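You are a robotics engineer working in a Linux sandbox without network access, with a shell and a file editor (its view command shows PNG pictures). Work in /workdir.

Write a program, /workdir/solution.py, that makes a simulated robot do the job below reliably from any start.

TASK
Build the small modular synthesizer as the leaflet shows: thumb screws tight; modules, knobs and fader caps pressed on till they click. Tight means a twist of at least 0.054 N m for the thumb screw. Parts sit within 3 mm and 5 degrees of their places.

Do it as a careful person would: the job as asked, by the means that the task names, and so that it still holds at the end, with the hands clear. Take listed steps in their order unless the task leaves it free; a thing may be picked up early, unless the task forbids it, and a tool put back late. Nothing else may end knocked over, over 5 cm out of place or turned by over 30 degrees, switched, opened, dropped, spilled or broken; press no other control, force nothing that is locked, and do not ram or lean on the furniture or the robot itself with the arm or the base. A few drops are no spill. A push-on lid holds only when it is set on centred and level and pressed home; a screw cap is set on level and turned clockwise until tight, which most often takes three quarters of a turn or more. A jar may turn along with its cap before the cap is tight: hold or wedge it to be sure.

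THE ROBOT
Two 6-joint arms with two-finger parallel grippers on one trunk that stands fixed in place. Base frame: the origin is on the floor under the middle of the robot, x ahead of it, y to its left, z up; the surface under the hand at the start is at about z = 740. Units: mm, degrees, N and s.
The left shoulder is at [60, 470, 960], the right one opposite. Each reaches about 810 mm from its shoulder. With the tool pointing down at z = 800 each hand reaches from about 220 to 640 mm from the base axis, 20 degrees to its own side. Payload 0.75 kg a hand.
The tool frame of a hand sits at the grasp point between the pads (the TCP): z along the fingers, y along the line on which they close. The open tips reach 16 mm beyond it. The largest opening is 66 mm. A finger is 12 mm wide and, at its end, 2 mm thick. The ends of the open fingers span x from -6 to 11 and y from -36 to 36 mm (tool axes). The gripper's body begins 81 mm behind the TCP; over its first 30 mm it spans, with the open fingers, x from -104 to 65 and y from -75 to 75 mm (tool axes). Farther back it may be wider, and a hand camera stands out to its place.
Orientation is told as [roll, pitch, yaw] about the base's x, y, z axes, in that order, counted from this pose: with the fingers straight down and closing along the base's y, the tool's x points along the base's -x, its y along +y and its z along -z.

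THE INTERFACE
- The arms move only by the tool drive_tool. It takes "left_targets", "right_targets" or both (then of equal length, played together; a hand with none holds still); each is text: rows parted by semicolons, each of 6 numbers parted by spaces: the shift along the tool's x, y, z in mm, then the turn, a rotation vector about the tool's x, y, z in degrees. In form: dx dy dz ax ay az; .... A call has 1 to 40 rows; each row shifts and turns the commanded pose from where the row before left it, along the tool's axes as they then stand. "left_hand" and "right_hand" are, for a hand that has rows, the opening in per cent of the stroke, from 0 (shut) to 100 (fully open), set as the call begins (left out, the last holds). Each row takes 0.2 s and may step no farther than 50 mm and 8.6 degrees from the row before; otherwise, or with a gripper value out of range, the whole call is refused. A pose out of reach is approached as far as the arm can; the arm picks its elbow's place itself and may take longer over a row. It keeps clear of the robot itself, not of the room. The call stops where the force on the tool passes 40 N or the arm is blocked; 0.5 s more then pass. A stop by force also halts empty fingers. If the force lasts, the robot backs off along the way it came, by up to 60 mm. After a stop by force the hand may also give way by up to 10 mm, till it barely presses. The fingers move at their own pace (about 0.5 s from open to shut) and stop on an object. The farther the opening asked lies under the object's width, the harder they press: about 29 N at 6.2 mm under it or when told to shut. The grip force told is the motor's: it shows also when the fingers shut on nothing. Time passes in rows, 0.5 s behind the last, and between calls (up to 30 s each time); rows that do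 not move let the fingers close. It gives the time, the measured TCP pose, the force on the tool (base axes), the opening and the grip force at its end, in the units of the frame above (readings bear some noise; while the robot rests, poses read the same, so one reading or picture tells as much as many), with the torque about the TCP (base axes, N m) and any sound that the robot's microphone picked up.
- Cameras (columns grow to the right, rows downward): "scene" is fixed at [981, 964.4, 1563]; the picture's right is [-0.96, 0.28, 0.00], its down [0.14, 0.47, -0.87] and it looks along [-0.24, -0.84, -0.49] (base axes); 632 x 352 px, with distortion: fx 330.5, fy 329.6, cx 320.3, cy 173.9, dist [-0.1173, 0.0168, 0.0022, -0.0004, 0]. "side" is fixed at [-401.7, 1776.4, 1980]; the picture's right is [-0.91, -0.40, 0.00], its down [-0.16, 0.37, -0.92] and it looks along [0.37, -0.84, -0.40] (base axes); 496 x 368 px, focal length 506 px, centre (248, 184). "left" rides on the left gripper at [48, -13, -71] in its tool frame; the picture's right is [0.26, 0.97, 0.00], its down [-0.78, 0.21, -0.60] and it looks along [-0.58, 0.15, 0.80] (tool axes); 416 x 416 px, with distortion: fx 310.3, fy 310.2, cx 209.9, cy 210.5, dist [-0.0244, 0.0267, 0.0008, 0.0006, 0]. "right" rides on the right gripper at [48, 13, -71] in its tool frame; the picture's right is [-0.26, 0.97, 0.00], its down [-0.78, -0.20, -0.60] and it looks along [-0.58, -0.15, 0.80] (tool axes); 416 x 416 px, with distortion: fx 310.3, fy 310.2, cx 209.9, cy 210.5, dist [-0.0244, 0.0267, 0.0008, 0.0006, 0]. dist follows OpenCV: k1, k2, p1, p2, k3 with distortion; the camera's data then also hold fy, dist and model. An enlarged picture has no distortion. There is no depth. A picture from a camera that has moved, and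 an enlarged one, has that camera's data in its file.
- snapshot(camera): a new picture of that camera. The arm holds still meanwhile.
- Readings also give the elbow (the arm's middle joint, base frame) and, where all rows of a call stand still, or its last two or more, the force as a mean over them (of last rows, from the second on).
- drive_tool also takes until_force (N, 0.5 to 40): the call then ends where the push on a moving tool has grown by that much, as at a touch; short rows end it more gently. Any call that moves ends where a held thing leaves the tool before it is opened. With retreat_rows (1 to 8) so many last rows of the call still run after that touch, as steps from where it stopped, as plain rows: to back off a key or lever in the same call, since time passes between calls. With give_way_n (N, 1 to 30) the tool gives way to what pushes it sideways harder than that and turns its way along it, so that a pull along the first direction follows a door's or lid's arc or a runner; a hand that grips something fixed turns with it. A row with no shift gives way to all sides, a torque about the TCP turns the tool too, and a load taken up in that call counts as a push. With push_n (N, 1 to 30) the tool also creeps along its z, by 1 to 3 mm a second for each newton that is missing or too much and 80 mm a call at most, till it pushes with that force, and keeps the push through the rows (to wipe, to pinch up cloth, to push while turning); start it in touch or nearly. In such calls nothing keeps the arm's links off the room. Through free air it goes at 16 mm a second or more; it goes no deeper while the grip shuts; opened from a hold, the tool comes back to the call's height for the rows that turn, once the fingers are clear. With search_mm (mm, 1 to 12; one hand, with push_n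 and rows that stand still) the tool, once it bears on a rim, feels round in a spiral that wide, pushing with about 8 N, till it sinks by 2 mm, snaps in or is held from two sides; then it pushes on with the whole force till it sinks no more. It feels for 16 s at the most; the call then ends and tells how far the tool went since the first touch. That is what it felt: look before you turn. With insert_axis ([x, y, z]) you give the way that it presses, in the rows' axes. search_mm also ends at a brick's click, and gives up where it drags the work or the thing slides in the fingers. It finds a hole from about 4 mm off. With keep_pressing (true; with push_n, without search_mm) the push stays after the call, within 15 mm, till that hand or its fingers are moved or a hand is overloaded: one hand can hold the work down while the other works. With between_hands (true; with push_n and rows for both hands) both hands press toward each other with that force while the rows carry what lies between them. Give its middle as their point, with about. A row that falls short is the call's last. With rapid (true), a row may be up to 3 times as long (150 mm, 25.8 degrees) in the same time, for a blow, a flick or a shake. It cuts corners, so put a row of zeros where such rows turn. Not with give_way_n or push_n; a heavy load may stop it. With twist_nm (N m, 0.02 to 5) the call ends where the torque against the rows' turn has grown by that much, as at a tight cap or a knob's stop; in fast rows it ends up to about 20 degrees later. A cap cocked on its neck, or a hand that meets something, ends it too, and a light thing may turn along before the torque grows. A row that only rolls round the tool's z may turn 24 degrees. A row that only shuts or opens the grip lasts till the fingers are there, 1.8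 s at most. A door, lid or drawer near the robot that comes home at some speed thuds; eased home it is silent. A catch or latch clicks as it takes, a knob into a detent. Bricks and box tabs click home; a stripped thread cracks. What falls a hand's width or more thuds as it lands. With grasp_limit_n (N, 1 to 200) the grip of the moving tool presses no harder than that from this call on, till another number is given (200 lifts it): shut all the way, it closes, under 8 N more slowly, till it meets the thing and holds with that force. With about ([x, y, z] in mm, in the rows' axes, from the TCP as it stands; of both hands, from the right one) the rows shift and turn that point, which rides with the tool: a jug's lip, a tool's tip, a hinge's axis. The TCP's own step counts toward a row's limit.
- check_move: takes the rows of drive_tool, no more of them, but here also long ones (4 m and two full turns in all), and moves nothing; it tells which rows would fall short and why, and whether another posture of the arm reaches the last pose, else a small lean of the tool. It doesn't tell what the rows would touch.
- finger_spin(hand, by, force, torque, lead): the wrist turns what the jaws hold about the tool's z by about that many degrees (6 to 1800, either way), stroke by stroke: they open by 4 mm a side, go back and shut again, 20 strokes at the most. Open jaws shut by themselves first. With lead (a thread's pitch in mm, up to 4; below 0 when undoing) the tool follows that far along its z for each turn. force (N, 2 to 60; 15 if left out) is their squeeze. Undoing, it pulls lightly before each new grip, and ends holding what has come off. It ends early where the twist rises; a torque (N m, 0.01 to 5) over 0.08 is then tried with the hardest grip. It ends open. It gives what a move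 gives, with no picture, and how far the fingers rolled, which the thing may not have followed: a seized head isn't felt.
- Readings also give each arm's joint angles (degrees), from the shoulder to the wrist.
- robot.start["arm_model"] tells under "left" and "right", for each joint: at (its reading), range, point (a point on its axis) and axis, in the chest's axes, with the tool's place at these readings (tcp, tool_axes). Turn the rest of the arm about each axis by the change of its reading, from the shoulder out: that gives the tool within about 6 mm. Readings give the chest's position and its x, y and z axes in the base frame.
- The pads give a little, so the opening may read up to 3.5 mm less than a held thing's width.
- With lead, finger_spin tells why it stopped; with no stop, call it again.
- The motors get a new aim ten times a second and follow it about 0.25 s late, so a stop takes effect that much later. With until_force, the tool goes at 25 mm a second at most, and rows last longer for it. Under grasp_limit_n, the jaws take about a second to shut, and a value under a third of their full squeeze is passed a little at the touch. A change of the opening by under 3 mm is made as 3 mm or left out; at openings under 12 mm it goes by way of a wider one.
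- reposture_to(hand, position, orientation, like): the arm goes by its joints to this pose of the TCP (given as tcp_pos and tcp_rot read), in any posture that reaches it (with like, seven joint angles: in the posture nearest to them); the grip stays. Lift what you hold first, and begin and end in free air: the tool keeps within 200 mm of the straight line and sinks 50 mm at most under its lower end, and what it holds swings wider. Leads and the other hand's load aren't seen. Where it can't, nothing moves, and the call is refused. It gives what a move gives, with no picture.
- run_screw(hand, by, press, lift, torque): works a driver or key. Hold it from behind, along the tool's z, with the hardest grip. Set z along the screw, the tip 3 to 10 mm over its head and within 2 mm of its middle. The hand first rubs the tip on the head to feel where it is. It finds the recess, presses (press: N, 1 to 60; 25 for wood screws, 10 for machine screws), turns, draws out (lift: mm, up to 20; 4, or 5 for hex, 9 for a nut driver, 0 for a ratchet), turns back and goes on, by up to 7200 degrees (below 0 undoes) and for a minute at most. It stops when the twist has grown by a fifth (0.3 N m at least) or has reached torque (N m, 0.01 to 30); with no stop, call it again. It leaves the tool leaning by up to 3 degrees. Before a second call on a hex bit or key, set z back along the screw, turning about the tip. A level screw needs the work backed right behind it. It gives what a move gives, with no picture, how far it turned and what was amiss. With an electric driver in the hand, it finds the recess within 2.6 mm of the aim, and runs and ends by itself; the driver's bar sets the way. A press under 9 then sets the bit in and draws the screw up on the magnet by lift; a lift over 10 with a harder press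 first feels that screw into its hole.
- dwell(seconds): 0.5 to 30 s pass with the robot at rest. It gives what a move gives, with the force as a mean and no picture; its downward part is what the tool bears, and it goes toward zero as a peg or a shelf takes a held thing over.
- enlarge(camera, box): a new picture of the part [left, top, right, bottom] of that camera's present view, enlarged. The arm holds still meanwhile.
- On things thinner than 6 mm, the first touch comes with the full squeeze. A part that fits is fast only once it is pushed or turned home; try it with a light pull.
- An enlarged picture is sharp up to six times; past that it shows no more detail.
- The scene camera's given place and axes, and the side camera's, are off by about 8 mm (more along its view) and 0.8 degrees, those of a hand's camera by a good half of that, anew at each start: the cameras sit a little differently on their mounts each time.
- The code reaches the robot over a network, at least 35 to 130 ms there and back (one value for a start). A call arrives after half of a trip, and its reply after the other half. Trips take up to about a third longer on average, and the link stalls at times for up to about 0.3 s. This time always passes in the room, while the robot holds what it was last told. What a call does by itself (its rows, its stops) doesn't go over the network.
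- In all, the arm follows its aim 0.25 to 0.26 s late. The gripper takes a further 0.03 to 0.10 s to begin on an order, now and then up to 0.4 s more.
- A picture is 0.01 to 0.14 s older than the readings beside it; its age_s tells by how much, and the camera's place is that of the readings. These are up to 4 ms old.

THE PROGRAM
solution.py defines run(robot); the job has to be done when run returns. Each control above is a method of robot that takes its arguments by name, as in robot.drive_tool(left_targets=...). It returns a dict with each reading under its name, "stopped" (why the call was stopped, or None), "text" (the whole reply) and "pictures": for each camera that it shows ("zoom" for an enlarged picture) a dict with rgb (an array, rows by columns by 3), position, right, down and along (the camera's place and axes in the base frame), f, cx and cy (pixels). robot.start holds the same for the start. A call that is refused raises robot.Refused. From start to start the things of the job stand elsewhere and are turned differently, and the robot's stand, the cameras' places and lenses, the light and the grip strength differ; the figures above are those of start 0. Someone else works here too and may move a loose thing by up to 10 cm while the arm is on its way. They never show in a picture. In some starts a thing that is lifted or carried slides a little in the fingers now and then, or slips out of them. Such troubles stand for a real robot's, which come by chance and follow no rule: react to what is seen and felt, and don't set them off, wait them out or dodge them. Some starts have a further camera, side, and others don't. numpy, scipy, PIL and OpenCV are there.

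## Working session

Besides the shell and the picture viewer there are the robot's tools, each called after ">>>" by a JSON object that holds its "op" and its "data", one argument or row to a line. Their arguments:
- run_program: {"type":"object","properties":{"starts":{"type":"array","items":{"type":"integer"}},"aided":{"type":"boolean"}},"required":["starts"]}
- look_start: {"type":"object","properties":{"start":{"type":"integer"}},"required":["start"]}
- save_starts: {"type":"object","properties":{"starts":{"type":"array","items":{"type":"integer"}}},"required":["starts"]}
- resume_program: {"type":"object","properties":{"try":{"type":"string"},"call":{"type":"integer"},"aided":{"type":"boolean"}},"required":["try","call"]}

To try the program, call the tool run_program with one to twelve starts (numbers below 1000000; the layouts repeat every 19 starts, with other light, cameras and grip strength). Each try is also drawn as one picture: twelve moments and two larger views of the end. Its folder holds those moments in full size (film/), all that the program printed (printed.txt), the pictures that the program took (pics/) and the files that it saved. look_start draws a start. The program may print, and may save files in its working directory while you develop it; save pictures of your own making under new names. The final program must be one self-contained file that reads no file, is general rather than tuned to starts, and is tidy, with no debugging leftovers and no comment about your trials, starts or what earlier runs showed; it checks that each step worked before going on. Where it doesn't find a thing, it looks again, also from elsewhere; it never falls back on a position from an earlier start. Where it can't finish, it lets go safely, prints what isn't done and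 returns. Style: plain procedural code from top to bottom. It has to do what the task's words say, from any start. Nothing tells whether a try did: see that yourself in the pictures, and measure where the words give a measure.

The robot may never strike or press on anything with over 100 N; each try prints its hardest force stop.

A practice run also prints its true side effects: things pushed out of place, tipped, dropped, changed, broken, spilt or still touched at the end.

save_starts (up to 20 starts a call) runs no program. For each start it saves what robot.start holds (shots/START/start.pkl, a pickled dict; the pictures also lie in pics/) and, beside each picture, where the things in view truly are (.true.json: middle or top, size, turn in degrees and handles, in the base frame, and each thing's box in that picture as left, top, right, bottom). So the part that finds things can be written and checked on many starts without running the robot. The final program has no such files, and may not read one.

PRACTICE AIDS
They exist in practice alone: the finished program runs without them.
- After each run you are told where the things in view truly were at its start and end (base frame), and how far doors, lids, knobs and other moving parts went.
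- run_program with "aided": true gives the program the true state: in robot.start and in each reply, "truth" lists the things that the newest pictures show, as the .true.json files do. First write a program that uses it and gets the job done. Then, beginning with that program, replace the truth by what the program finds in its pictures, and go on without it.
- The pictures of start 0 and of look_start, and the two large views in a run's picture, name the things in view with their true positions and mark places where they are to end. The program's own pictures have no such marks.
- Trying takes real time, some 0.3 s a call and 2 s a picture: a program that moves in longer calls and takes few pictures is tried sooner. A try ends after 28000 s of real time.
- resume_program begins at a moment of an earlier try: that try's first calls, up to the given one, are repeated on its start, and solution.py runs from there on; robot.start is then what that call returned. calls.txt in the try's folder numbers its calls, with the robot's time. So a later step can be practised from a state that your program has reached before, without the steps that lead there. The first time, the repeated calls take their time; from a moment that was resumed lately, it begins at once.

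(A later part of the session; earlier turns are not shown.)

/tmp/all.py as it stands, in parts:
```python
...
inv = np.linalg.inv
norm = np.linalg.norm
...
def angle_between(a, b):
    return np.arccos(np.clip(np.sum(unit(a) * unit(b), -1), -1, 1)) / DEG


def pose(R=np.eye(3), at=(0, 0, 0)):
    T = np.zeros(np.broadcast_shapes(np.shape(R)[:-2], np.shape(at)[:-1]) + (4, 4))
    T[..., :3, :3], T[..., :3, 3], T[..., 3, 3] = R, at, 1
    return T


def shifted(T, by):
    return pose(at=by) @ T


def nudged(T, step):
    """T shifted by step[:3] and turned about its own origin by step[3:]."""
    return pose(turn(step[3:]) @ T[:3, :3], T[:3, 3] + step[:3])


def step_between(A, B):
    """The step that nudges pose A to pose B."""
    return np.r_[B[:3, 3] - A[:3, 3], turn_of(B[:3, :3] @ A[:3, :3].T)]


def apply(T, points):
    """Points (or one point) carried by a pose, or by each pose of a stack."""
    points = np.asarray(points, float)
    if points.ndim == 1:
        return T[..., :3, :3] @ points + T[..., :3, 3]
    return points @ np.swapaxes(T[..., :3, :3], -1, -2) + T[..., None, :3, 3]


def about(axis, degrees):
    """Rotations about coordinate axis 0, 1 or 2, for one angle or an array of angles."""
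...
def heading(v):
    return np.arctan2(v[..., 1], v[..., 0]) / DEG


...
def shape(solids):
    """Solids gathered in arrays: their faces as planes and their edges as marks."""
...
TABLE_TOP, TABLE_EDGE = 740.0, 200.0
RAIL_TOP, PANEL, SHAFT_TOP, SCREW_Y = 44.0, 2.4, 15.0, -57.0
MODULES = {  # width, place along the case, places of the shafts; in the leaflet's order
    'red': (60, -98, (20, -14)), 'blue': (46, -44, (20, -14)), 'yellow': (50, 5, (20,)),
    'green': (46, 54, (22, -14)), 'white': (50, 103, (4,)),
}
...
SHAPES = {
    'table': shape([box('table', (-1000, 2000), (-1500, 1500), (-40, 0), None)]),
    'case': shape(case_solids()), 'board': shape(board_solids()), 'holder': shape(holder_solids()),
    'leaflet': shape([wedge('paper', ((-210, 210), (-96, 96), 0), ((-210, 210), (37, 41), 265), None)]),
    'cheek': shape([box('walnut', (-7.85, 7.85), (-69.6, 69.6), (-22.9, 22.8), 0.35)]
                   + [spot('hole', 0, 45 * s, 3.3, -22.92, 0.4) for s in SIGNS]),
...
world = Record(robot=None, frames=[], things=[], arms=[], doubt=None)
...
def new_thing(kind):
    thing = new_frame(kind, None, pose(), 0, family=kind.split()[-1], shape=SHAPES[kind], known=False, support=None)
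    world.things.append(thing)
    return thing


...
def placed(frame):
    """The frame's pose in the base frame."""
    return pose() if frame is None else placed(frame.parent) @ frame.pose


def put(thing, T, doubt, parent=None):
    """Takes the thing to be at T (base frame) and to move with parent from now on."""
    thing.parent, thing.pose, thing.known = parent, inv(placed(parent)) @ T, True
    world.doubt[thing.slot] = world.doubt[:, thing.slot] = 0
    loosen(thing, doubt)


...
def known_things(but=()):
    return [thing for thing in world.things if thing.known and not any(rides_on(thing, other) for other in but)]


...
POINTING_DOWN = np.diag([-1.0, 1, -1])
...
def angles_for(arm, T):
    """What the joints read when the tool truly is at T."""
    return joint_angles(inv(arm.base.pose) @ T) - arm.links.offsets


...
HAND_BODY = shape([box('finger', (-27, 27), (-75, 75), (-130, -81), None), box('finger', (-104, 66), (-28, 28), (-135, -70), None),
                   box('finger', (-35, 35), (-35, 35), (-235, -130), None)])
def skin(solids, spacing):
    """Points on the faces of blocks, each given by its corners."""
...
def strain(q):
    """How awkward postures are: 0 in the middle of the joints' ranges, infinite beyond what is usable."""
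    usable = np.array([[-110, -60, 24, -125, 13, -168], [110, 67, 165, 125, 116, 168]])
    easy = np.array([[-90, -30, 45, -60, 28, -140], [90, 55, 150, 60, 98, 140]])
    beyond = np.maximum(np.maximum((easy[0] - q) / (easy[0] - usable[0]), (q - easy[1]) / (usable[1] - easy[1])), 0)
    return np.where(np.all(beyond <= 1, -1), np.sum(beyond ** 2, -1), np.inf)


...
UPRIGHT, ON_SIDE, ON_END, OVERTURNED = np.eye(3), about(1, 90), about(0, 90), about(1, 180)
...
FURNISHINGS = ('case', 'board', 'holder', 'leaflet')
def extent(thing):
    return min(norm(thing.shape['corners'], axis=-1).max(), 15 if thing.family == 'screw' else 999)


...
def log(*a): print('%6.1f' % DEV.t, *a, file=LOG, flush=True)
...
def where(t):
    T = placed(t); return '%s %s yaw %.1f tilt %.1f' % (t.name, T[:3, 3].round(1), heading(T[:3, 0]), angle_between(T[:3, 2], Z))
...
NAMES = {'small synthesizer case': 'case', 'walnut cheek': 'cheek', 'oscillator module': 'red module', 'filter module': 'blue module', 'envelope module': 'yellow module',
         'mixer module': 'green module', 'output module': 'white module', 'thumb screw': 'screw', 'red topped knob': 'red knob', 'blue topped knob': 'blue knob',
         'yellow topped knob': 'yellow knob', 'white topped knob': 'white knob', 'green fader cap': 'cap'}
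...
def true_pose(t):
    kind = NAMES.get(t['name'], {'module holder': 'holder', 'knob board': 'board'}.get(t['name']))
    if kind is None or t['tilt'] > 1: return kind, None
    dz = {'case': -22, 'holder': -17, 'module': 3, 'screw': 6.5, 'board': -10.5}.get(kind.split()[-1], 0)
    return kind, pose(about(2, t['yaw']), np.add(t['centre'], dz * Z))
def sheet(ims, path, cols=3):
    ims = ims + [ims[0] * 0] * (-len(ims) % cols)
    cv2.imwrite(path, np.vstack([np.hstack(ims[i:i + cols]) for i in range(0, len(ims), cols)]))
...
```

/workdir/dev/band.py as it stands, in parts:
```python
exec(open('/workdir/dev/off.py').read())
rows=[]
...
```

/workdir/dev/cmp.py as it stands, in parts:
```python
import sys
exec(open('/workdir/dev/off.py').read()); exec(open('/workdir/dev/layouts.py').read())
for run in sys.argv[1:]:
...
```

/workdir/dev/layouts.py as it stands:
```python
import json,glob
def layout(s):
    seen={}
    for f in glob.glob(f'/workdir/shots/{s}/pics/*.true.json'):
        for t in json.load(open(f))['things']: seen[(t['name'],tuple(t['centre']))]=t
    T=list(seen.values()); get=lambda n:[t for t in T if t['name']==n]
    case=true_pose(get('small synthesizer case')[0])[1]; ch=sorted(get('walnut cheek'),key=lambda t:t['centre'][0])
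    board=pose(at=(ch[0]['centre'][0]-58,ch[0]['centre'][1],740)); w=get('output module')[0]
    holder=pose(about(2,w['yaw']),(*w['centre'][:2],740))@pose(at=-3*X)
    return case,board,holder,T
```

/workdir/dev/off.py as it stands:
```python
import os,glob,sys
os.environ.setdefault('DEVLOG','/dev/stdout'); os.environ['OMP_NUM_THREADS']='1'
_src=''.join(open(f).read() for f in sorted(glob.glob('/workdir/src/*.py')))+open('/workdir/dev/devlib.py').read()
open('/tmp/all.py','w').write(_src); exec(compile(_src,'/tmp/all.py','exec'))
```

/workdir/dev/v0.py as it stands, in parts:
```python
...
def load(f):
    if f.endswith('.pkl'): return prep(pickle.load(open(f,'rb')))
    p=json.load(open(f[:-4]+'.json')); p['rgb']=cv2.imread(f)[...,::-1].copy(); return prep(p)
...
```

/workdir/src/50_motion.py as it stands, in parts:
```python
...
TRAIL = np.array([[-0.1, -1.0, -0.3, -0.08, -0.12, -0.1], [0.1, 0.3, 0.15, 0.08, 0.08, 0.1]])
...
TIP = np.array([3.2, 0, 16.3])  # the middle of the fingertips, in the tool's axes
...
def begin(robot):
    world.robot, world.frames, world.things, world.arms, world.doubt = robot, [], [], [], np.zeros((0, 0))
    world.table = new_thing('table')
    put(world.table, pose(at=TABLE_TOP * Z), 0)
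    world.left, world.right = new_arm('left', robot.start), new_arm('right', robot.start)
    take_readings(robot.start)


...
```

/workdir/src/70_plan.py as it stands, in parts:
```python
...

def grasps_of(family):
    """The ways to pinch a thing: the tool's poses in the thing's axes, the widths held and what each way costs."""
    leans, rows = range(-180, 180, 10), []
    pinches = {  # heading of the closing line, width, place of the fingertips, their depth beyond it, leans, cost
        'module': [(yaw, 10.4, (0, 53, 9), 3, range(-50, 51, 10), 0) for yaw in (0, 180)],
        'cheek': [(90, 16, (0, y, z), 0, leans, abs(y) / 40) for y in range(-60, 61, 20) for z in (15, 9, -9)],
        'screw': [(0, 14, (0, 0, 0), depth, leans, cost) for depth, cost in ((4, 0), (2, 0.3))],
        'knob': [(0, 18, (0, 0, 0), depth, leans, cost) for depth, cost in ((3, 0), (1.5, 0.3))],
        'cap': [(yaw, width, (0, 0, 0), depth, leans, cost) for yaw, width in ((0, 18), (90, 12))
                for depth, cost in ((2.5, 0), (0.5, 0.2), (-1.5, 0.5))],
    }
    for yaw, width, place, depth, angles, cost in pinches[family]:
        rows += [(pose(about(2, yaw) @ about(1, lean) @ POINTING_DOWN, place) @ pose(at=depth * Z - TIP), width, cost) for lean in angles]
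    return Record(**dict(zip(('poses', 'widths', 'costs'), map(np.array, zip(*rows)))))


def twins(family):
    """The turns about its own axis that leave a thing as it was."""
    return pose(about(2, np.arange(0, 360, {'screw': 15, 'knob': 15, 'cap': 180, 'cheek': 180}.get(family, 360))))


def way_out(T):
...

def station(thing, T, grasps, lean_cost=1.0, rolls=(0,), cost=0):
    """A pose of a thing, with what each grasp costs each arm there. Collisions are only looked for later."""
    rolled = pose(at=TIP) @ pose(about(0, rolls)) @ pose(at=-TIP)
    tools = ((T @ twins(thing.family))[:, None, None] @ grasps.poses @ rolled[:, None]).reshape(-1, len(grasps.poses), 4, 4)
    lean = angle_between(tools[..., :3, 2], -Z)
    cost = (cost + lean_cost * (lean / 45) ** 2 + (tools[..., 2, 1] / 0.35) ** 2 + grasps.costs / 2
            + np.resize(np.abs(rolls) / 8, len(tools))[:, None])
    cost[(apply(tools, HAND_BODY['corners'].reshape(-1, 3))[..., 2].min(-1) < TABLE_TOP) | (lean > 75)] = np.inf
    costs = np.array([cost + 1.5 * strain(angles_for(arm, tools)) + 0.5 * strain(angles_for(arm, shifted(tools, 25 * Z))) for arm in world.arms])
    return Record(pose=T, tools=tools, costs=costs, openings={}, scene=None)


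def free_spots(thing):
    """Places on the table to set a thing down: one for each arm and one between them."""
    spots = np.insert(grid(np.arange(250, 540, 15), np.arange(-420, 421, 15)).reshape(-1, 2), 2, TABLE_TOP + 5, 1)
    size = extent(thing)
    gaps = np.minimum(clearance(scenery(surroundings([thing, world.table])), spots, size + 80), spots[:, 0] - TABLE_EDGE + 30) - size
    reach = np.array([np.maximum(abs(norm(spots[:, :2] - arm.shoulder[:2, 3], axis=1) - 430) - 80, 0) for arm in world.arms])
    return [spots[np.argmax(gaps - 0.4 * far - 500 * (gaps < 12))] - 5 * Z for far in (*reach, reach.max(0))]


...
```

>>> {"op": "resume_program", "data": {
  "try": "021_start19",
  "call": 613,
  "aided": true
}}

```text
start 19: the program ran to its end; ended at 856 s after 44 calls; force stops 0; side effects: none; picture: runs/022_start19/film.png
truly, at the start (base frame, mm): small synthesizer case middle [456.0, 41.0, 762.0], turned -92.0 degrees; walnut cheek middle [438.0, -255.0, 772.0], turned 0.0 degrees; walnut cheek middle [498.0, -255.0, 772.0], turned 0.0 degrees; oscillator module middle [329.0, 330.0, 773.0], turned 0.0 degrees; filter module middle [462.0, 330.0, 773.0], turned 0.0 degrees; envelope module middle [526.0, 330.0, 773.0], turned 0.0 degrees; mixer module middle [260.0, 330.0, 773.0], turned 0.0 degrees; output module middle [398.0, 330.0, 773.0], turned 0.0 degrees; thumb screw middle [408.0, -211.0, 755.0], turned 62.0 degrees; thumb screw middle [352.0, -325.0, 755.0], turned 138.0 degrees; thumb screw middle [375.0, -255.0, 763.0], turned -90.0 degrees; thumb screw middle [375.0, -291.0, 763.0], turned -90.0 degrees; thumb screw middle [406.0, -294.0, 755.0], turned 37.0 degrees; red topped knob middle [265.0, -230.0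, 757.0], turned -90.0 degrees; red topped knob middle [320.0, -280.0, 757.0], turned -90.0 degrees; blue topped knob middle [339.0, -368.0, 748.0], turned 80.0 degrees
truly, at the end (base frame, mm): small synthesizer case middle [287.0, 15.0, 762.0], turned -89.0 degrees; walnut cheek middle [289.0, -125.0, 771.0], turned 91.0 degrees; walnut cheek middle [286.0, 156.0, 771.0], turned -89.0 degrees; oscillator module middle [329.0, 331.0, 773.0], turned 0.0 degrees; filter module middle [462.0, 330.0, 773.0], turned 0.0 degrees; envelope module middle [526.0, 330.0, 773.0], turned 0.0 degrees; mixer module middle [288.0, -39.0, 783.0], turned -88.0 degrees; output module middle [288.0, -87.0, 783.0], turned -88.0 degrees; thumb screw middle [231.0, -88.0, 788.0], turned -148.0 degrees; white topped knob middle [255.0, -169.0, 757.0], turned 148.0 degrees; green fader cap middle [318.0, -230.0, 757.0], turned -90.0 degrees; knob board middle [378.0, -255.0, 750.0], turned -90.0 degrees; module holder middle [395.0, 331.0, 757.0], turned 0.0 degrees; red plug middle [671.0, 486.0, 751.0], turned 0.0 degrees; red patch lead middle [692.0, 380.0, 748.0]; red plug middle [711.0, 486.0, 751.0], turned 0.0 degrees
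```

```bash
cd /workdir; cut -c1-300 runs/022_start19/log.txt | grep -E 'ROLL|MISS|TRUTH|heard'; cat runs/022_start19/printed.txt | tail -5
```

```text
 801.6 ROLL -160.0 {} -0.03 None [237.41 -78.45 797.12]
 805.9 MISS [-0.59 -0.35 -0.12]
 810.8 ROLL 107.3 {'twist_nm': 0.04} 0.097 stopped in row 14 (right hand): the torque grew by the amount asked; the commanded pose is now the measured one [230.98 -76.46 792.37]
 812.0 TRUTH [{'name': 'thumb screw', 'centre': [231.0, -87.0, 788.0], 'size': [14.0, 14.0, 24.0], 'yaw': -134.0, 'tilt': 0, 'foot_top_z': [776.0, 800.0]}] [ -0.27 -56.9    8.76]
 815.6 ROLL -161.1 {} -0.064 None [235.54 -78.37 791.46]
 819.8 MISS [-0.16 -0.2  -0.59]
 824.4 ROLL -126.1 {'twist_nm': 0.04} -0.055 stopped in row 11 (right hand): the torque grew by the amount asked; the commanded pose is now the measured one [237.32 -83.61 790.9 ]
 825.4 TRUTH [{'name': 'thumb screw', 'centre': [231.0, -88.0, 788.0], 'size': [14.0, 14.0, 24.0], 'yaw': -148.0, 'tilt': 0, 'foot_top_z': [776.0, 800.0]}] [ -0.56 -56.89   9.87]
 826.6 ROLL -159.8 {} 0.08 None [237.37 -83.73 790.9 ]
 826.6 MISS [0.54 0.1  0.58]
 828.9 ROLL -159.0 {'twist_nm': 0.06} -0.023 stopped in row 3 (right hand): the torque grew by the amount asked; the commanded pose is now the measured one [237.28 -83.77 790.93]
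 830.2 TRUTH [{'name': 'thumb screw', 'centre': [231.0, -88.0, 788.0], 'size': [14.0, 14.0, 24.0], 'yaw': -148.0, 'tilt': 0, 'foot_top_z': [776.0, 800.0]}] [ -0.65 -56.92   9.81]
 831.2 ROLL -160.4 {} 0.087 None [237.58 -83.23 790.8 ]
 831.2 MISS [ 0.31 -0.35  0.51]
 834.0 ROLL -152.7 {'twist_nm': 0.08} 0.058 stopped in row 3 (right hand): the torque grew by the amount asked; the commanded pose is now the measured one [236.9  -83.72 790.77]
 835.3 TRUTH [{'name': 'thumb screw', 'centre': [231.0, -88.0, 788.0], 'size': [14.0, 14.0, 24.0], 'yaw': -148.0, 'tilt': 0, 'foot_top_z': [776.0, 800.0]}] [ -0.74 -56.9    9.84]
 836.3 ROLL -160.2 {} 0.075 None [237.08 -83.77 790.72]
 837.3 MISS [ 0.49 -0.    0.6 ]
 839.9 ROLL -154.8 {'twist_nm': 0.1} 0.048 stopped in row 3 (right hand): the torque grew by the amount asked; the commanded pose is now the measured one [237.67 -83.46 790.6 ]
 841.2 TRUTH [{'name': 'thumb screw', 'centre': [231.0, -88.0, 788.0], 'size': [14.0, 14.0, 24.0], 'yaw': -148.0, 'tilt': 0, 'foot_top_z': [776.0, 800.0]}] [ -0.78 -56.89   9.95]
 842.2 ROLL -159.7 {} 0.085 None [237.8  -83.18 790.49]
 842.2 MISS [ 0.14 -0.32  0.91]
 847.7 ROLL -123.1 {'twist_nm': 0.13} -0.063 stopped in row 11 (right hand): the torque grew by the amount asked; the commanded pose is now the measured one [237.85 -83.38 790.43]
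 849.0 TRUTH [{'name': 'thumb screw', 'centre': [231.0, -88.0, 788.0], 'size': [14.0, 14.0, 24.0], 'yaw': -148.0, 'tilt': 0, 'foot_top_z': [776.0, 800.0]}] [ -0.76 -56.86  10.08]
 850.2 ROLL -159.4 {} 0.053 None [237.91 -83.51 790.42]
 850.2 MISS [ 0.06 -0.02  1.11]
 854.7 ROLL -122.0 {'twist_nm': 0.2} -0.329 None [237.39 -83.56 790.41]
 856.0 TRUTH [{'name': 'thumb screw', 'centre': [231.0, -88.0, 788.0], 'size': [14.0, 14.0, 24.0], 'yaw': -148.0, 'tilt': 0, 'foot_top_z': [776.0, 800.0]}] [ -0.71 -56.84  10.1 ]
```

```bash
cd /workdir
grep -n -E 'PECK|TOUCH|PRESSED|LAID|heard' runs/019_start19/log.txt runs/020_start19/log.txt | cut -c1-200; grep -A22 'CHECKPOINT held_knob' runs/020_start19/log.txt | cut -c1-170 | tail -12; grep -E 'view .* (pre|held|lifted|above|near|left|again|pushed)' runs/019_start19/log.txt runs/020_start19/log.txt | cut -d: -f2- | cut -c1-190
```

```text
runs/019_start19/log.txt:45: 270.8 PECK cheek (0, 0, 0) at mouth [ 1.21 -1.21] end [-0.31 -0.35 14.69  0.05  1.2   0.17] [2. 1. 8.]
runs/019_start19/log.txt:78: 291.4 PECK cheek (0, 0, 0) at mouth [0.06 0.91] end [-0.44 -0.27 -1.48  0.24  0.87  0.19] [-1.  0. 11.]
runs/019_start19/log.txt:113: 322.2 LAID [-0.22  0.5   0.82  1.28  0.02 -0.22]
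runs/019_start19/log.txt:171: 366.4 PECK cheek (0, 0, 0) at mouth [-0.79  0.13] end [-0.24  1.08  9.8   0.08 -0.75  0.19] [-1.  9.  9.]
runs/019_start19/log.txt:192: 380.6 PECK cheek (0, 0, 0) at mouth [-1.18 -1.07] end [-0.54  4.84 11.5   0.25 -1.94  0.3 ] [-5.  3.  8.]
runs/019_start19/log.txt:213: 395.4 PECK cheek (0, 0, 0) at mouth [-0.67  1.16] end [-0.52  1.4  12.56  0.34 -0.49  0.15] [-0.  4.  8.]
runs/019_start19/log.txt:223: 404.0 PECK cheek (0, 0, 0) at mouth [0.52 1.96] end [ 0.52  1.96 19.06  1.41 -0.56  0.09] [-1.  4. 10.]
runs/019_start19/log.txt:314: 487.4 PECK white module [0.  2.5 0. ] at mouth [0.29 2.62] end [-0.25  2.35 11.67  1.3   0.28 -0.01] [-7. 13.  9.]
runs/019_start19/log.txt:339: 503.8 PECK white module [2.5 0.  0. ] at mouth [ 1.53 -0.27] end [ 3.61  0.58 -0.6   0.44 -0.66 -0.16] [  8. -11.  12.]
runs/019_start19/log.txt:352: 512.5 PECK white module [0.  1.5 0. ] at mouth [1.08 1.23] end [ 1.56  1.88 11.18  1.48  0.74  0.  ] [-5.  8.  9.]
runs/019_start19/log.txt:361: 520.7 PECK white module [1.5 0.  0. ] at mouth None end [ 1.98  2.09 11.77  0.81 -0.69  0.14] [  8. -14.  15.]
runs/019_start19/log.txt:380: 534.0 PECK white module (0, 0, 0) at mouth [-0.09 -0.08] end [-0.05 -0.49 -0.68  0.91  0.46 -0.26] [  8. -17.   8.]
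runs/019_start19/log.txt:441: 579.5 PECK green module (0, 0, 0) at mouth [0.53 1.49] end [ 0.66  1.51 10.76  1.13 -0.91  0.1 ] [  8. -13.   9.]
runs/019_start19/log.txt:468: 597.0 PECK green module (0, 0, 0) at mouth [-1.16 -0.27] end [ 0.66  0.61 -1.41  0.44 -2.14  0.02] [  6. -13.  10.]
runs/020_start19/log.txt:8: 626.4 TOUCH [-1.52 -0.9  -1.12]
runs/020_start19/log.txt:11: 630.1    . r 3 [321.2 -76.3 786.2] lag [ 0.41  2.05  0.57 -0.43 -0.25  0.06] F [-2. -3. 24.] w 0.0 24.1 heard: snap
runs/020_start19/log.txt:14: 632.6 PRESSED [-1.37 -0.71 -0.56] [ 2.22  1.86 32.57]
runs/020_start19/log.txt:23: 641.6 TOUCH [-0.64 -1.33 -1.78]
runs/020_start19/log.txt:24: 642.9    . r 3 [299.4 -26.6 786.6] lag [ 0.16  1.08  0.45 -0.1  -0.12  0.21] F [ 2.  6. 13.] w 0.0 24.0 heard: snap
runs/020_start19/log.txt:31: 650.2 PRESSED [-0.48 -1.33 -1.  ] [ 0.1   1.5  32.38]
runs/020_start19/log.txt:77: 680.5 PECK screw (0, 0, 0) at mouth [ 0.58 -0.02] end [ 0.28  0.17  8.37 -0.42 -0.04  0.24] [-1. -2. 12.]
runs/020_start19/log.txt:93: 690.0 PECK screw (0, 0, 0) at mouth [-1.09  0.64] end [-0.9  -0.39  5.   -1.05  0.22  0.05] [-3. -4. 11.]
runs/020_start19/log.txt:143: 785.4 PECK white knob (0, 0, 0) at mouth [-1.15  0.85] end [-1.31  0.58 11.18  0.12  0.17  0.12] [-2. -3. 14.]
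runs/020_start19/log.txt:173: 806.8 PECK white knob (0, 0, 0) at mouth [ 1.12 -0.36] end [-0.37 -0.52 -0.42  0.18  0.26  0.03] [-3. -4. 11.]
runs/020_start19/log.txt:177: 811.7    . r 3 [297.8 -76.7 791.3] lag [-0.35  2.06  0.65  0.28  0.23 -0.2 ] F [ 0.  2. 22.] w 15.8 33.3 heard: snap
runs/020_start19/log.txt:193: 825.0 TOUCH [ 0.24 -0.45 -1.21]
runs/020_start19/log.txt:200: 832.3 PRESSED [-0.28 -0.44 -0.92] [-1.2  -1.33 31.61]
runs/020_start19/log.txt:249: 866.4 PECK cap (0, 0, 0) at mouth [ 0.64 -1.19] end [ 0.02 -0.45 -0.08  0.97  0.    0.03] [-3. -3.  9.]
runs/020_start19/log.txt:252: 870.0    . r 3 [317.1 -27.7 792.2] lag [-0.22  1.92  0.39  0.2   0.02 -0.13] F [-1.  1. 21.] w 11.2 33.0 heard: snap
runs/020_start19/log.txt:268: 883.2 TOUCH [-0.55  0.77 -3.15]
runs/020_start19/log.txt:276: 891.7 PRESSED [-0.78  0.77 -2.91] [-2.84 -5.51 33.37]
 785.4    . r 2 [298.9 -75.7 804.4] lag [-0.03  1.09  0.16 -0.11 -0.31  0.21] F [-2. -3. 14.] w 15.8 33.1
 785.4   REL [-1.31  0.58 11.18  0.12  0.17  0.12]
 785.4 PECK white knob (0, 0, 0) at mouth [-1.15  0.85] end [-1.31  0.58 11.18  0.12  0.17  0.12] [-2. -3. 14.]
 786.8    . r 4 [297.1 -78.2 812.6] lag [ 0.03 -1.3  -0.26 -0.32  0.11  0.47] F [ 5. 10. -5.] w 15.8 32.7
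 787.8    . r 2 [296.8 -79.  812.6] lag [ 0.03 -1.1  -0.82 -0.23 -0.1  -0.11] F [ 2.  4. -4.] w 15.8 33.0
 788.9    . r 2 [299.2 -75.6 814.9] lag [ 0.01 -0.92 -0.33 -0.02 -0.29 -0.02] F [-1. -2. -3.] w 15.8 33.4
 788.9 view 138 again finger_1:0.84 green_module:0.83 white_module:0.91 cheek:0.59 white_knob:0.75 screw:0.58
 788.9     white knob [299.3 -75.3 818.5] yaw -164.1 tilt 1.0 in tool [-0.08 -0.22 -3.42] [ 0.02 -0.01 -1.  ]
 790.6    . r 3 [297.4 -77.7 804.3] lag [ 0.02  0.02 -0.27 -0.04 -0.23  0.45] F [-3. -4.  2.] w 15.8 33.5
 791.8    . r 3 [299.  -76.5 811.9] lag [ 0.13 -0.81 -0.23 -0.32  0.06  0.2 ] F [ 3.  4. -7.] w 15.8 33.1
 793.0    . r 3 [298.4 -77.8 805.4] lag [ 0.18  0.19 -0.18  0.12 -0.17 -0.02] F [-1. -4.  3.] w 15.8 32.9
 794.2    . r 3 [298.8 -76.9 811.3] lag [ 0.1  -1.1   0.22  0.31 -0.54 -0.11] F [ 2.  2. -4.] w 15.8 32.9
 242.8 view 94 pre finger_-1:1.00 case:0.91 board:0.92 cheek:0.55 cheek:0.71 screw:0.90
 250.1 view 95 held case:0.91 board:0.99 cheek:0.65 cheek:0.95 screw:0.91
 251.9 view 96 lifted case:0.88 board:0.85 cheek:0.87 cheek:0.73 screw:0.88
 255.5 view 97 above finger_1:0.92 case:0.95 board:0.80 cheek:0.89 screw:0.07
 257.1 view 98 near finger_-1:0.85 finger_1:0.92 case:0.94 board:0.82 cheek:0.79 screw:0.19
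 296.1 view 99 left case:0.92 board:0.69 cheek:0.99
 304.2 view 100 pre board:0.93 cheek:0.52 yellow_knob:1.00 screw:0.41 screw:0.94
 312.6 view 101 held board:0.97 cheek:0.70 screw:0.71
 314.4 view 102 lifted finger_1:0.96 board:0.93 cheek:0.71 screw:0.60 screw:0.94 screw:0.76
 325.7 view 103 left finger_-1:0.78 board:0.78 cheek:0.79 red_knob:0.89 red_knob:0.90 white_knob:0.86 cap:0.71
 333.5 view 104 pre board:0.89 cheek:0.59 red_knob:0.92 blue_knob:0.82 white_knob:0.84 cap:0.50
 340.3 view 105 held board:0.84 cheek:0.56 blue_knob:1.00 white_knob:0.60
 342.4 view 106 lifted case:0.90 board:0.85 cheek:0.70 red_knob:0.59 red_knob:0.84 blue_knob:0.78 white_knob:0.15 cap:0.51 screw:0.98
 346.5 view 107 above case:0.59 blue_module:1.00 white_module:0.40 cheek:0.65
 348.1 view 108 near case:0.61 blue_module:1.00 cheek:0.64
 407.7 view 109 left case:0.49 cheek:0.75
 461.8 view 111 pre blue_module:0.45 yellow_module:0.77 white_module:0.70
 468.9 view 112 held blue_module:0.77 yellow_module:0.84 white_module:0.57
 470.8 view 113 lifted blue_module:0.75 yellow_module:0.81 white_module:0.57
 474.2 view 114 above case:0.63 white_module:0.77 board:0.77 blue_knob:0.62 white_knob:0.66 screw:0.71 screw:1.00 screw:0.97 screw:0.62
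 475.9 view 115 near case:0.82 white_module:0.78 board:0.75 screw:0.64 screw:0.98 screw:0.92 screw:0.61
 543.8 view 116 pushed white_module:0.76 board:0.77 blue_knob:0.69 screw:0.67 screw:0.96 screw:0.95 screw:0.68
 550.3 view 117 left case:1.00 white_module:0.93 board:0.81 cheek:0.92 red_knob:0.45 blue_knob:0.15 blue_knob:0.74 yellow_knob:0.52 cap:0.35 screw:0.66 screw:1.00 screw:1.00 screw:0.66
 554.5 view 118 pre red_module:0.78 blue_module:0.73 yellow_module:0.59 green_module:0.70
 561.5 view 119 held red_module:0.90 blue_module:0.95 green_module:0.76
 563.3 view 120 lifted red_module:0.89 blue_module:0.74 yellow_module:0.64 green_module:0.84
 566.8 view 121 above case:0.79 green_module:0.90 white_module:0.85 board:0.83 cheek:0.89 blue_knob:0.42 screw:0.62 screw:1.00 screw:0.96 screw:0.69
 568.6 view 122 near case:0.96 green_module:0.89 white_module:0.60 board:0.82 cheek:0.88 screw:0.11 screw:0.59 screw:0.95 screw:0.88 screw:0.58
 606.8 view 123 pushed case:1.00 green_module:0.88 white_module:0.78 board:0.85 screw:0.63 screw:0.95 screw:0.51
 612.9 view 124 left case:1.00 green_module:0.87 white_module:0.85 board:0.82 cheek:0.82 red_knob:0.41 blue_knob:0.44 blue_knob:0.68 yellow_knob:0.60 cap:0.42 screw:0.14 screw:0.75 screw:1.0
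 655.1 view 125 pre board:0.85 screw:0.14 screw:0.91 screw:0.82 screw:0.87
 662.3 view 126 held board:0.86 screw:0.24 screw:0.90 screw:0.87 screw:0.76
 664.3 view 127 lifted board:0.86 cap:0.93 screw:0.88 screw:1.00 screw:0.86
 666.9 view 128 above case:0.70 green_module:0.86 white_module:0.81 board:0.83 cheek:0.89 red_knob:0.95 white_knob:0.80 screw:0.95
 668.5 view 129 near finger_1:1.00 case:0.69 green_module:0.94 white_module:0.98 board:0.93 cheek:0.97 screw:0.82
 682.0 view 130 again case:0.71 green_module:0.92 white_module:0.98 board:1.00 cheek:0.99 screw:0.85
 690.0 view 131 pushed case:0.62 green_module:0.96 white_module:1.00 cheek:0.96 screw:0.80
 756.2 view 132 left case:0.93 green_module:0.89 white_module:0.95 cheek:1.00 screw:0.56
 760.4 view 133 pre board:1.00 white_knob:0.83
 767.3 view 134 held finger_-1:0.82 board:0.88 blue_knob:0.81 white_knob:0.69
 769.1 view 135 lifted finger_-1:1.00 case:1.00 board:0.97 cheek:0.83 red_knob:0.88 blue_knob:0.79 white_knob:0.77
 774.8 view 136 above finger_1:0.48 case:0.91 green_module:0.81 white_module:0.89 board:0.93 cheek:0.59 blue_knob:0.81 white_knob:0.77 screw:0.55
 776.5 view 137 near finger_-1:0.91 green_module:0.82 white_module:0.87 cheek:0.64 white_knob:0.71 screw:0.55
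 788.9 view 138 again finger_1:0.84 green_module:0.83 white_module:0.91 cheek:0.59 white_knob:0.75 screw:0.58
 811.7 view 139 pushed finger_-1:0.73 green_module:0.60 white_module:0.89 white_knob:0.75 screw:0.35
 816.0 view 140 left finger_-1:1.00 finger_1:0.65 green_module:0.71 white_module:1.00 cheek:0.92 white_knob:0.86
 838.3 view 141 pre board:1.00 red_knob:0.89 cap:0.81
 848.7 view 142 held red_knob:0.86 cap:0.86
 850.5 view 143 lifted red_knob:0.88 blue_knob:0.73 cap:0.95
 856.3 view 144 above case:0.95 green_module:0.90 white_module:0.92 cheek:1.00 white_knob:0.86 cap:0.69
 857.9 view 145 near case:0.89 green_module:0.93 white_module:0.97 white_knob:0.75 cap:0.85
 871.3 view 146 pushed case:0.87 green_module:0.96 white_module:0.96 cap:0.86
 875.6 view 147 left case:0.92 green_module:0.97 white_module:1.00 cap:0.64
```

```bash
cd /workdir; python3 - <<'E'
p='src/70_plan.py'; s=open(p).read()
a=s.index('def grasps_of'); b=s.index('def twins')
s=s[:a]+'''def grasps_of(family):
    """The ways to pinch a thing: the tool's poses in the thing's axes, the widths held and what each way costs."""
    along_x, along_y, along_z, leans, rows = about(2, 90), UPRIGHT, about(0, 90), range(-180, 180, 10), []
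    pinches = {  # the closing line, the width, the place of the fingertips, their depth beyond it, the leans, the cost
        'module': [(about(2, yaw), 10.4, (0, 53, 9), 3, range(-50, 51, 10), 0) for yaw in (0, 180)],
        'cheek': [(along_x, 16, (0, y, z), 0, leans, abs(y) / 40) for y in range(-60, 61, 20) for z in (15, 9, -9)]
        + [(along_z, 46, (0, y, 0), 2, leans, abs(y) / 20) for y in range(-30, 31, 15)],
        'screw': [(along_y, 14, (0, 0, 0), depth, leans, cost) for depth, cost in ((4, 0), (2, 0.3))]
        + [(along_z @ about(2, yaw), 24, (0, 0, -6), 3.5, (0,), 3) for yaw in (0, 180)],
        'knob': [(along_y, 18, (0, 0, 0), depth, leans, cost) for depth, cost in ((3, 0), (1.5, 0.3))]
        + [(along_z @ about(2, yaw), 16, (0, 0, 0), 3, (0,), 1) for yaw in (0, 180)],
        'cap': [(line, width, (0, 0, 0), depth, leans, cost) for line, width in ((along_x, 12), (along_y, 18), (along_z, 16), (along_z.T, 16))
                for depth, cost in ((2.5, 0), (0.5, 0.2), (-1.5, 0.5))],
    }
    pinches['cheek'] += [(along_z.T, *rest) for line, *rest in pinches['cheek'] if line is along_z]
    for line, width, place, depth, angles, cost in pinches[family]:
        rows += [(pose(line @ about(1, lean) @ POINTING_DOWN, place) @ pose(at=depth * Z - TIP), width, cost) for lean in angles]
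    return Record(**dict(zip(('poses', 'widths', 'costs'), map(np.array, zip(*rows)))))


'''+s[b:]
s=s.replace("""        + [(along_z, 46, (0, y, 0), 2, leans, abs(y) / 20) for y in range(-30, 31, 15)],""","""        + [(line, 46, (0, y, 0), 2, leans, abs(y) / 20) for line in along_z for y in range(-30, 31, 15)],""")
s=s.replace("""    along_x, along_y, along_z, leans, rows = about(2, 90), UPRIGHT, about(0, 90),""","""    along_x, along_y, along_z, leans, rows = about(2, 90), UPRIGHT, about(0, (90, -90)),""")
s=s.replace("[(along_z @ about(2, yaw), 24, (0, 0, -6), 3.5, (0,), 3) for yaw in (0, 180)]","[(line, 24, (0, 0, -6), 3.5, (0,), 3) for line in along_z]")
s=s.replace("[(along_z @ about(2, yaw), 16, (0, 0, 0), 3, (0,), 1) for yaw in (0, 180)]","[(line, 16, (0, 0, 0), 3, (0,), 1) for line in along_z]")
s=s.replace("for line, width in ((along_x, 12), (along_y, 18), (along_z, 16), (along_z.T, 16))","for line, width in zip((along_x, along_y, *along_z), (12, 18, 16, 16))")
s=s.replace("""    pinches['cheek'] += [(along_z.T, *rest) for line, *rest in pinches['cheek'] if line is along_z]\n""","")
a=s.index('def station'); b=s.index('def free_spots')
s=s[:a]+'''def reach_costs(tools, lean_cost):
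    """What poses of the tool cost each arm. Leaning and strained postures cost more."""
    lean = angle_between(tools[..., :3, 2], -Z)
    cost = np.where(lean > 75, np.inf, lean_cost * (lean / 45) ** 2)
    return np.array([cost + 1.5 * strain(angles_for(arm, tools)) + 0.5 * strain(angles_for(arm, shifted(tools, 25 * Z))) for arm in world.arms])


def station(thing, T, grasps, lean_cost=1.0, rolls=(0,), cost=0):
    """A pose of a thing, with what each grasp costs each arm there. Collisions are only looked for later."""
    rolled = pose(at=TIP) @ pose(about(0, rolls)) @ pose(at=-TIP)
    tools = ((T @ twins(thing.family))[:, None, None] @ grasps.poses @ rolled[:, None]).reshape(-1, len(grasps.poses), 4, 4)
    cost = cost + (tools[..., 2, 1] / 0.35) ** 2 + grasps.costs / 2 + np.resize(np.abs(rolls) / 8, len(tools))[:, None]
    cost[apply(tools, HAND_BODY['corners'].reshape(-1, 3))[..., 2].min(-1) < TABLE_TOP] = np.inf
    return Record(pose=T, tools=tools, costs=cost + reach_costs(tools, lean_cost), openings={}, scene=None)


'''+s[b:]
open(p,'w').write(s)
E
cat > src/75_case.py <<'E'
# ---------------------------------------------------------------- where the case is best worked on

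def module_seat(colour):
    return pose(at=(MODULES[colour][1], 0, RAIL_TOP + PANEL))


def case_way(goal):
    """The poses through which the case slides to a goal."""
    start = placed(world.case)
    step = step_between(start, goal)
    return np.array([nudged(start, share * step) for share in np.linspace(0, 1, int(norm(step * [1, 1, 1, 2, 2, 2]) / 25) + 2)[1:]])


def in_the_way(goal):
    """The things that the case would brush against on its way to a goal, or come to stand too near to."""
    inverses, found = inv(np.r_[[placed(world.case)], case_way(goal)]), []
    for thing in known_things([world.case, world.table, world.left.tool, world.right.tool]):
        points = apply(inverses @ placed(thing), skin(thing.shape['corners'][:1], 25))
        gaps = np.max(abs(points[..., :2]) - (149, 70), -1).min(1)
        if gaps.min() < min(gaps[0] - 1, 8) or gaps[-1] < min(gaps[0] - 1, 8 if thing.family in FURNISHINGS else 20):
            found.append(thing)
    return found


def work_pose():
    """A pose of the case in which the arms easily reach all its seats, with little to clear away first."""
    here = placed(world.case)
    steps = np.array(list(itertools.product(range(-300, 1, 15), range(-160, 161, 20), range(-40, 41, 10))))
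    poses = pose(about(2, steps[:, 2]) @ here[:3, :3], here[:3, 3] + steps * [1, 1, 0])
    costs = norm(steps * [1, 1, 3], axis=1) / 200 + steps.any(1)
    costs[apply(poses, SHAPES['case']['corners'][0])[..., 0].min(1) < TABLE_EDGE + 8] = np.inf
    poses, costs, grasps = poses[costs < np.inf], costs[costs < np.inf], grasps_of('module')
    for colour, (_, _, shafts) in MODULES.items():
        seats = poses[:, None] @ module_seat(colour)
        left, right = reach_costs(seats @ pose(POINTING_DOWN, [(0, y, 40) for y in (SCREW_Y, *shafts)]), 0)
        costs += reach_costs(seats @ grasps.poses, 6)[0].min(1) + np.minimum(left + 0.7, right).sum(1)
    best = np.inf, here
    for k in np.argsort(costs):
        if costs[k] < best[0]:
            cost = costs[k] + sum(np.inf if extent(thing) > 30 else 3 for thing in in_the_way(poses[k]))
            best = min(best, (cost, poses[k]), key=lambda one: one[0])
    log('work pose', best[0], best[1][:3, 3], heading(best[1][:3, 0]), [where(t) for t in in_the_way(best[1])])  # dev
    return best[1]


E
cat >> dev/layouts.py <<'E'
def true_world(s):
    class R: start=pickle.load(open(f'/workdir/shots/{s}/start.pkl','rb'))
    begin(R); case,board,holder,T=layout(s)
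    world.case=new_thing('case'); put(world.case,case,0); put(new_thing('board'),board@pose(about(2,0)),0); put(new_thing('holder'),holder,0)
    for t in T:
        k=NAMES.get(t['name'])
        if k and k not in('case','cheek'):
            P=true_pose(t)[1]; put(new_thing(k),P if P is not None else pose(about(2,t['yaw']),t['centre']),0)
E
cat > /tmp/w.py <<'E'
exec(open('/workdir/dev/off.py').read()); exec(open('/workdir/dev/layouts.py').read())
ims=[]
for s in range(19):
    true_world(s); t=time.time(); print(s,where(world.case),end=' ',flush=True); W=work_pose()
    im=np.full((230,400,3),255,np.uint8); px=lambda p: np.int32(np.c_[200-p[:,1]/2.6, 230-(p[:,0]-170)/2.6])
    for th,P,c in [(x,placed(x),(0,0,0)) for x in known_things([world.table,world.left.tool,world.right.tool])]+[(world.case,W,(0,0,255))]:
        cv2.polylines(im,[cv2.convexHull(px(apply(P,th.shape['corners'][0])))],True,c)
    cv2.putText(im,str(s),(4,20),0,.6,(255,0,0)); cv2.rectangle(im,(0,0),(399,229),(200,200,200)); ims.append(im)
print(time.time()-t); sheet(ims,'v/a.png',4)
E
python3 /tmp/w.py | cut -c1-260
```

```text
0 case [456.  41. 740.] yaw -92.0 tilt 0.0    0.0 work pose 6.069916927629983 [321.  21. 740.] -72.0 []
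1 case [474.  35. 740.] yaw -78.0 tilt 0.0    0.0 work pose 4.779052522775887 [369.  -5. 740.] -37.99999999999999 []
2 case [520.  35. 740.] yaw -74.0 tilt 0.0    0.0 work pose 6.3216189200596355 [325.  15. 740.] -74.0 []
3 case [426.  -7. 740.] yaw -100.0 tilt 0.0    0.0 work pose 5.529738379359382 [351.  13. 740.] -60.00000000000001 []
4 case [446. -76. 740.] yaw -93.0 tilt 0.0    0.0 work pose 6.097608116847013 [356. -16. 740.] -53.00000000000001 []
5 case [451.  83. 740.] yaw -80.0 tilt 0.0    0.0 work pose 7.017202545924362 [331.  63. 740.] -80.0 []
6 case [443.  78. 740.] yaw -84.0 tilt 0.0    0.0 work pose 7.195444729523282 [323.  78. 740.] -74.0 []
7 case [433.  38. 740.] yaw -81.0 tilt 0.0    0.0 work pose 5.87276183312027 [328.  18. 740.] -71.0 []
8 case [433.  43. 740.] yaw -99.0 tilt 0.0    0.0 work pose 6.100435886378677 [328.  23. 740.] -69.0 []
9 case [492. 144. 740.] yaw -87.0 tilt 0.0    0.0 work pose 8.89512957528194 [327. 124. 740.] -76.99999999999999 []
10 case [420. 124. 740.] yaw -91.0 tilt 0.0    0.0 work pose 8.74232616035552 [330. 124. 740.] -81.0 []
11 case [460.  87. 740.] yaw -94.0 tilt 0.0    0.0 work pose 6.958680419177762 [325.  67. 740.] -74.0 []
12 case [450.  23. 740.] yaw -82.0 tilt 0.0    0.0 work pose 6.079114131632791 [345.  23. 740.] -62.0 []
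13 case [419. -81. 740.] yaw -90.0 tilt 0.0    0.0 work pose 6.307576853512913 [344. -21. 740.] -60.00000000000001 []
14 case [399.  -8. 740.] yaw -116.0 tilt 0.0    0.0 work pose 6.152053542886961 [324.  12. 740.] -76.0 []
15 case [542. -68. 740.] yaw -103.0 tilt 0.0    0.0 work pose 10.970105238451085 [347. -68. 740.] -63.000000000000014 []
16 case [498. -10. 740.] yaw -97.0 tilt 0.0    0.0 work pose 5.643515288626322 [333.  10. 740.] -67.0 []
17 case [420. -11. 740.] yaw -97.0 tilt 0.0    0.0 work pose 5.770464028875649 [345.   9. 740.] -67.0 []
18 case [468.  84. 740.] yaw -71.0 tilt 0.0    0.0 work pose 7.190822655327614 [333.  64. 740.] -81.0 []
0.5567314624786377
```

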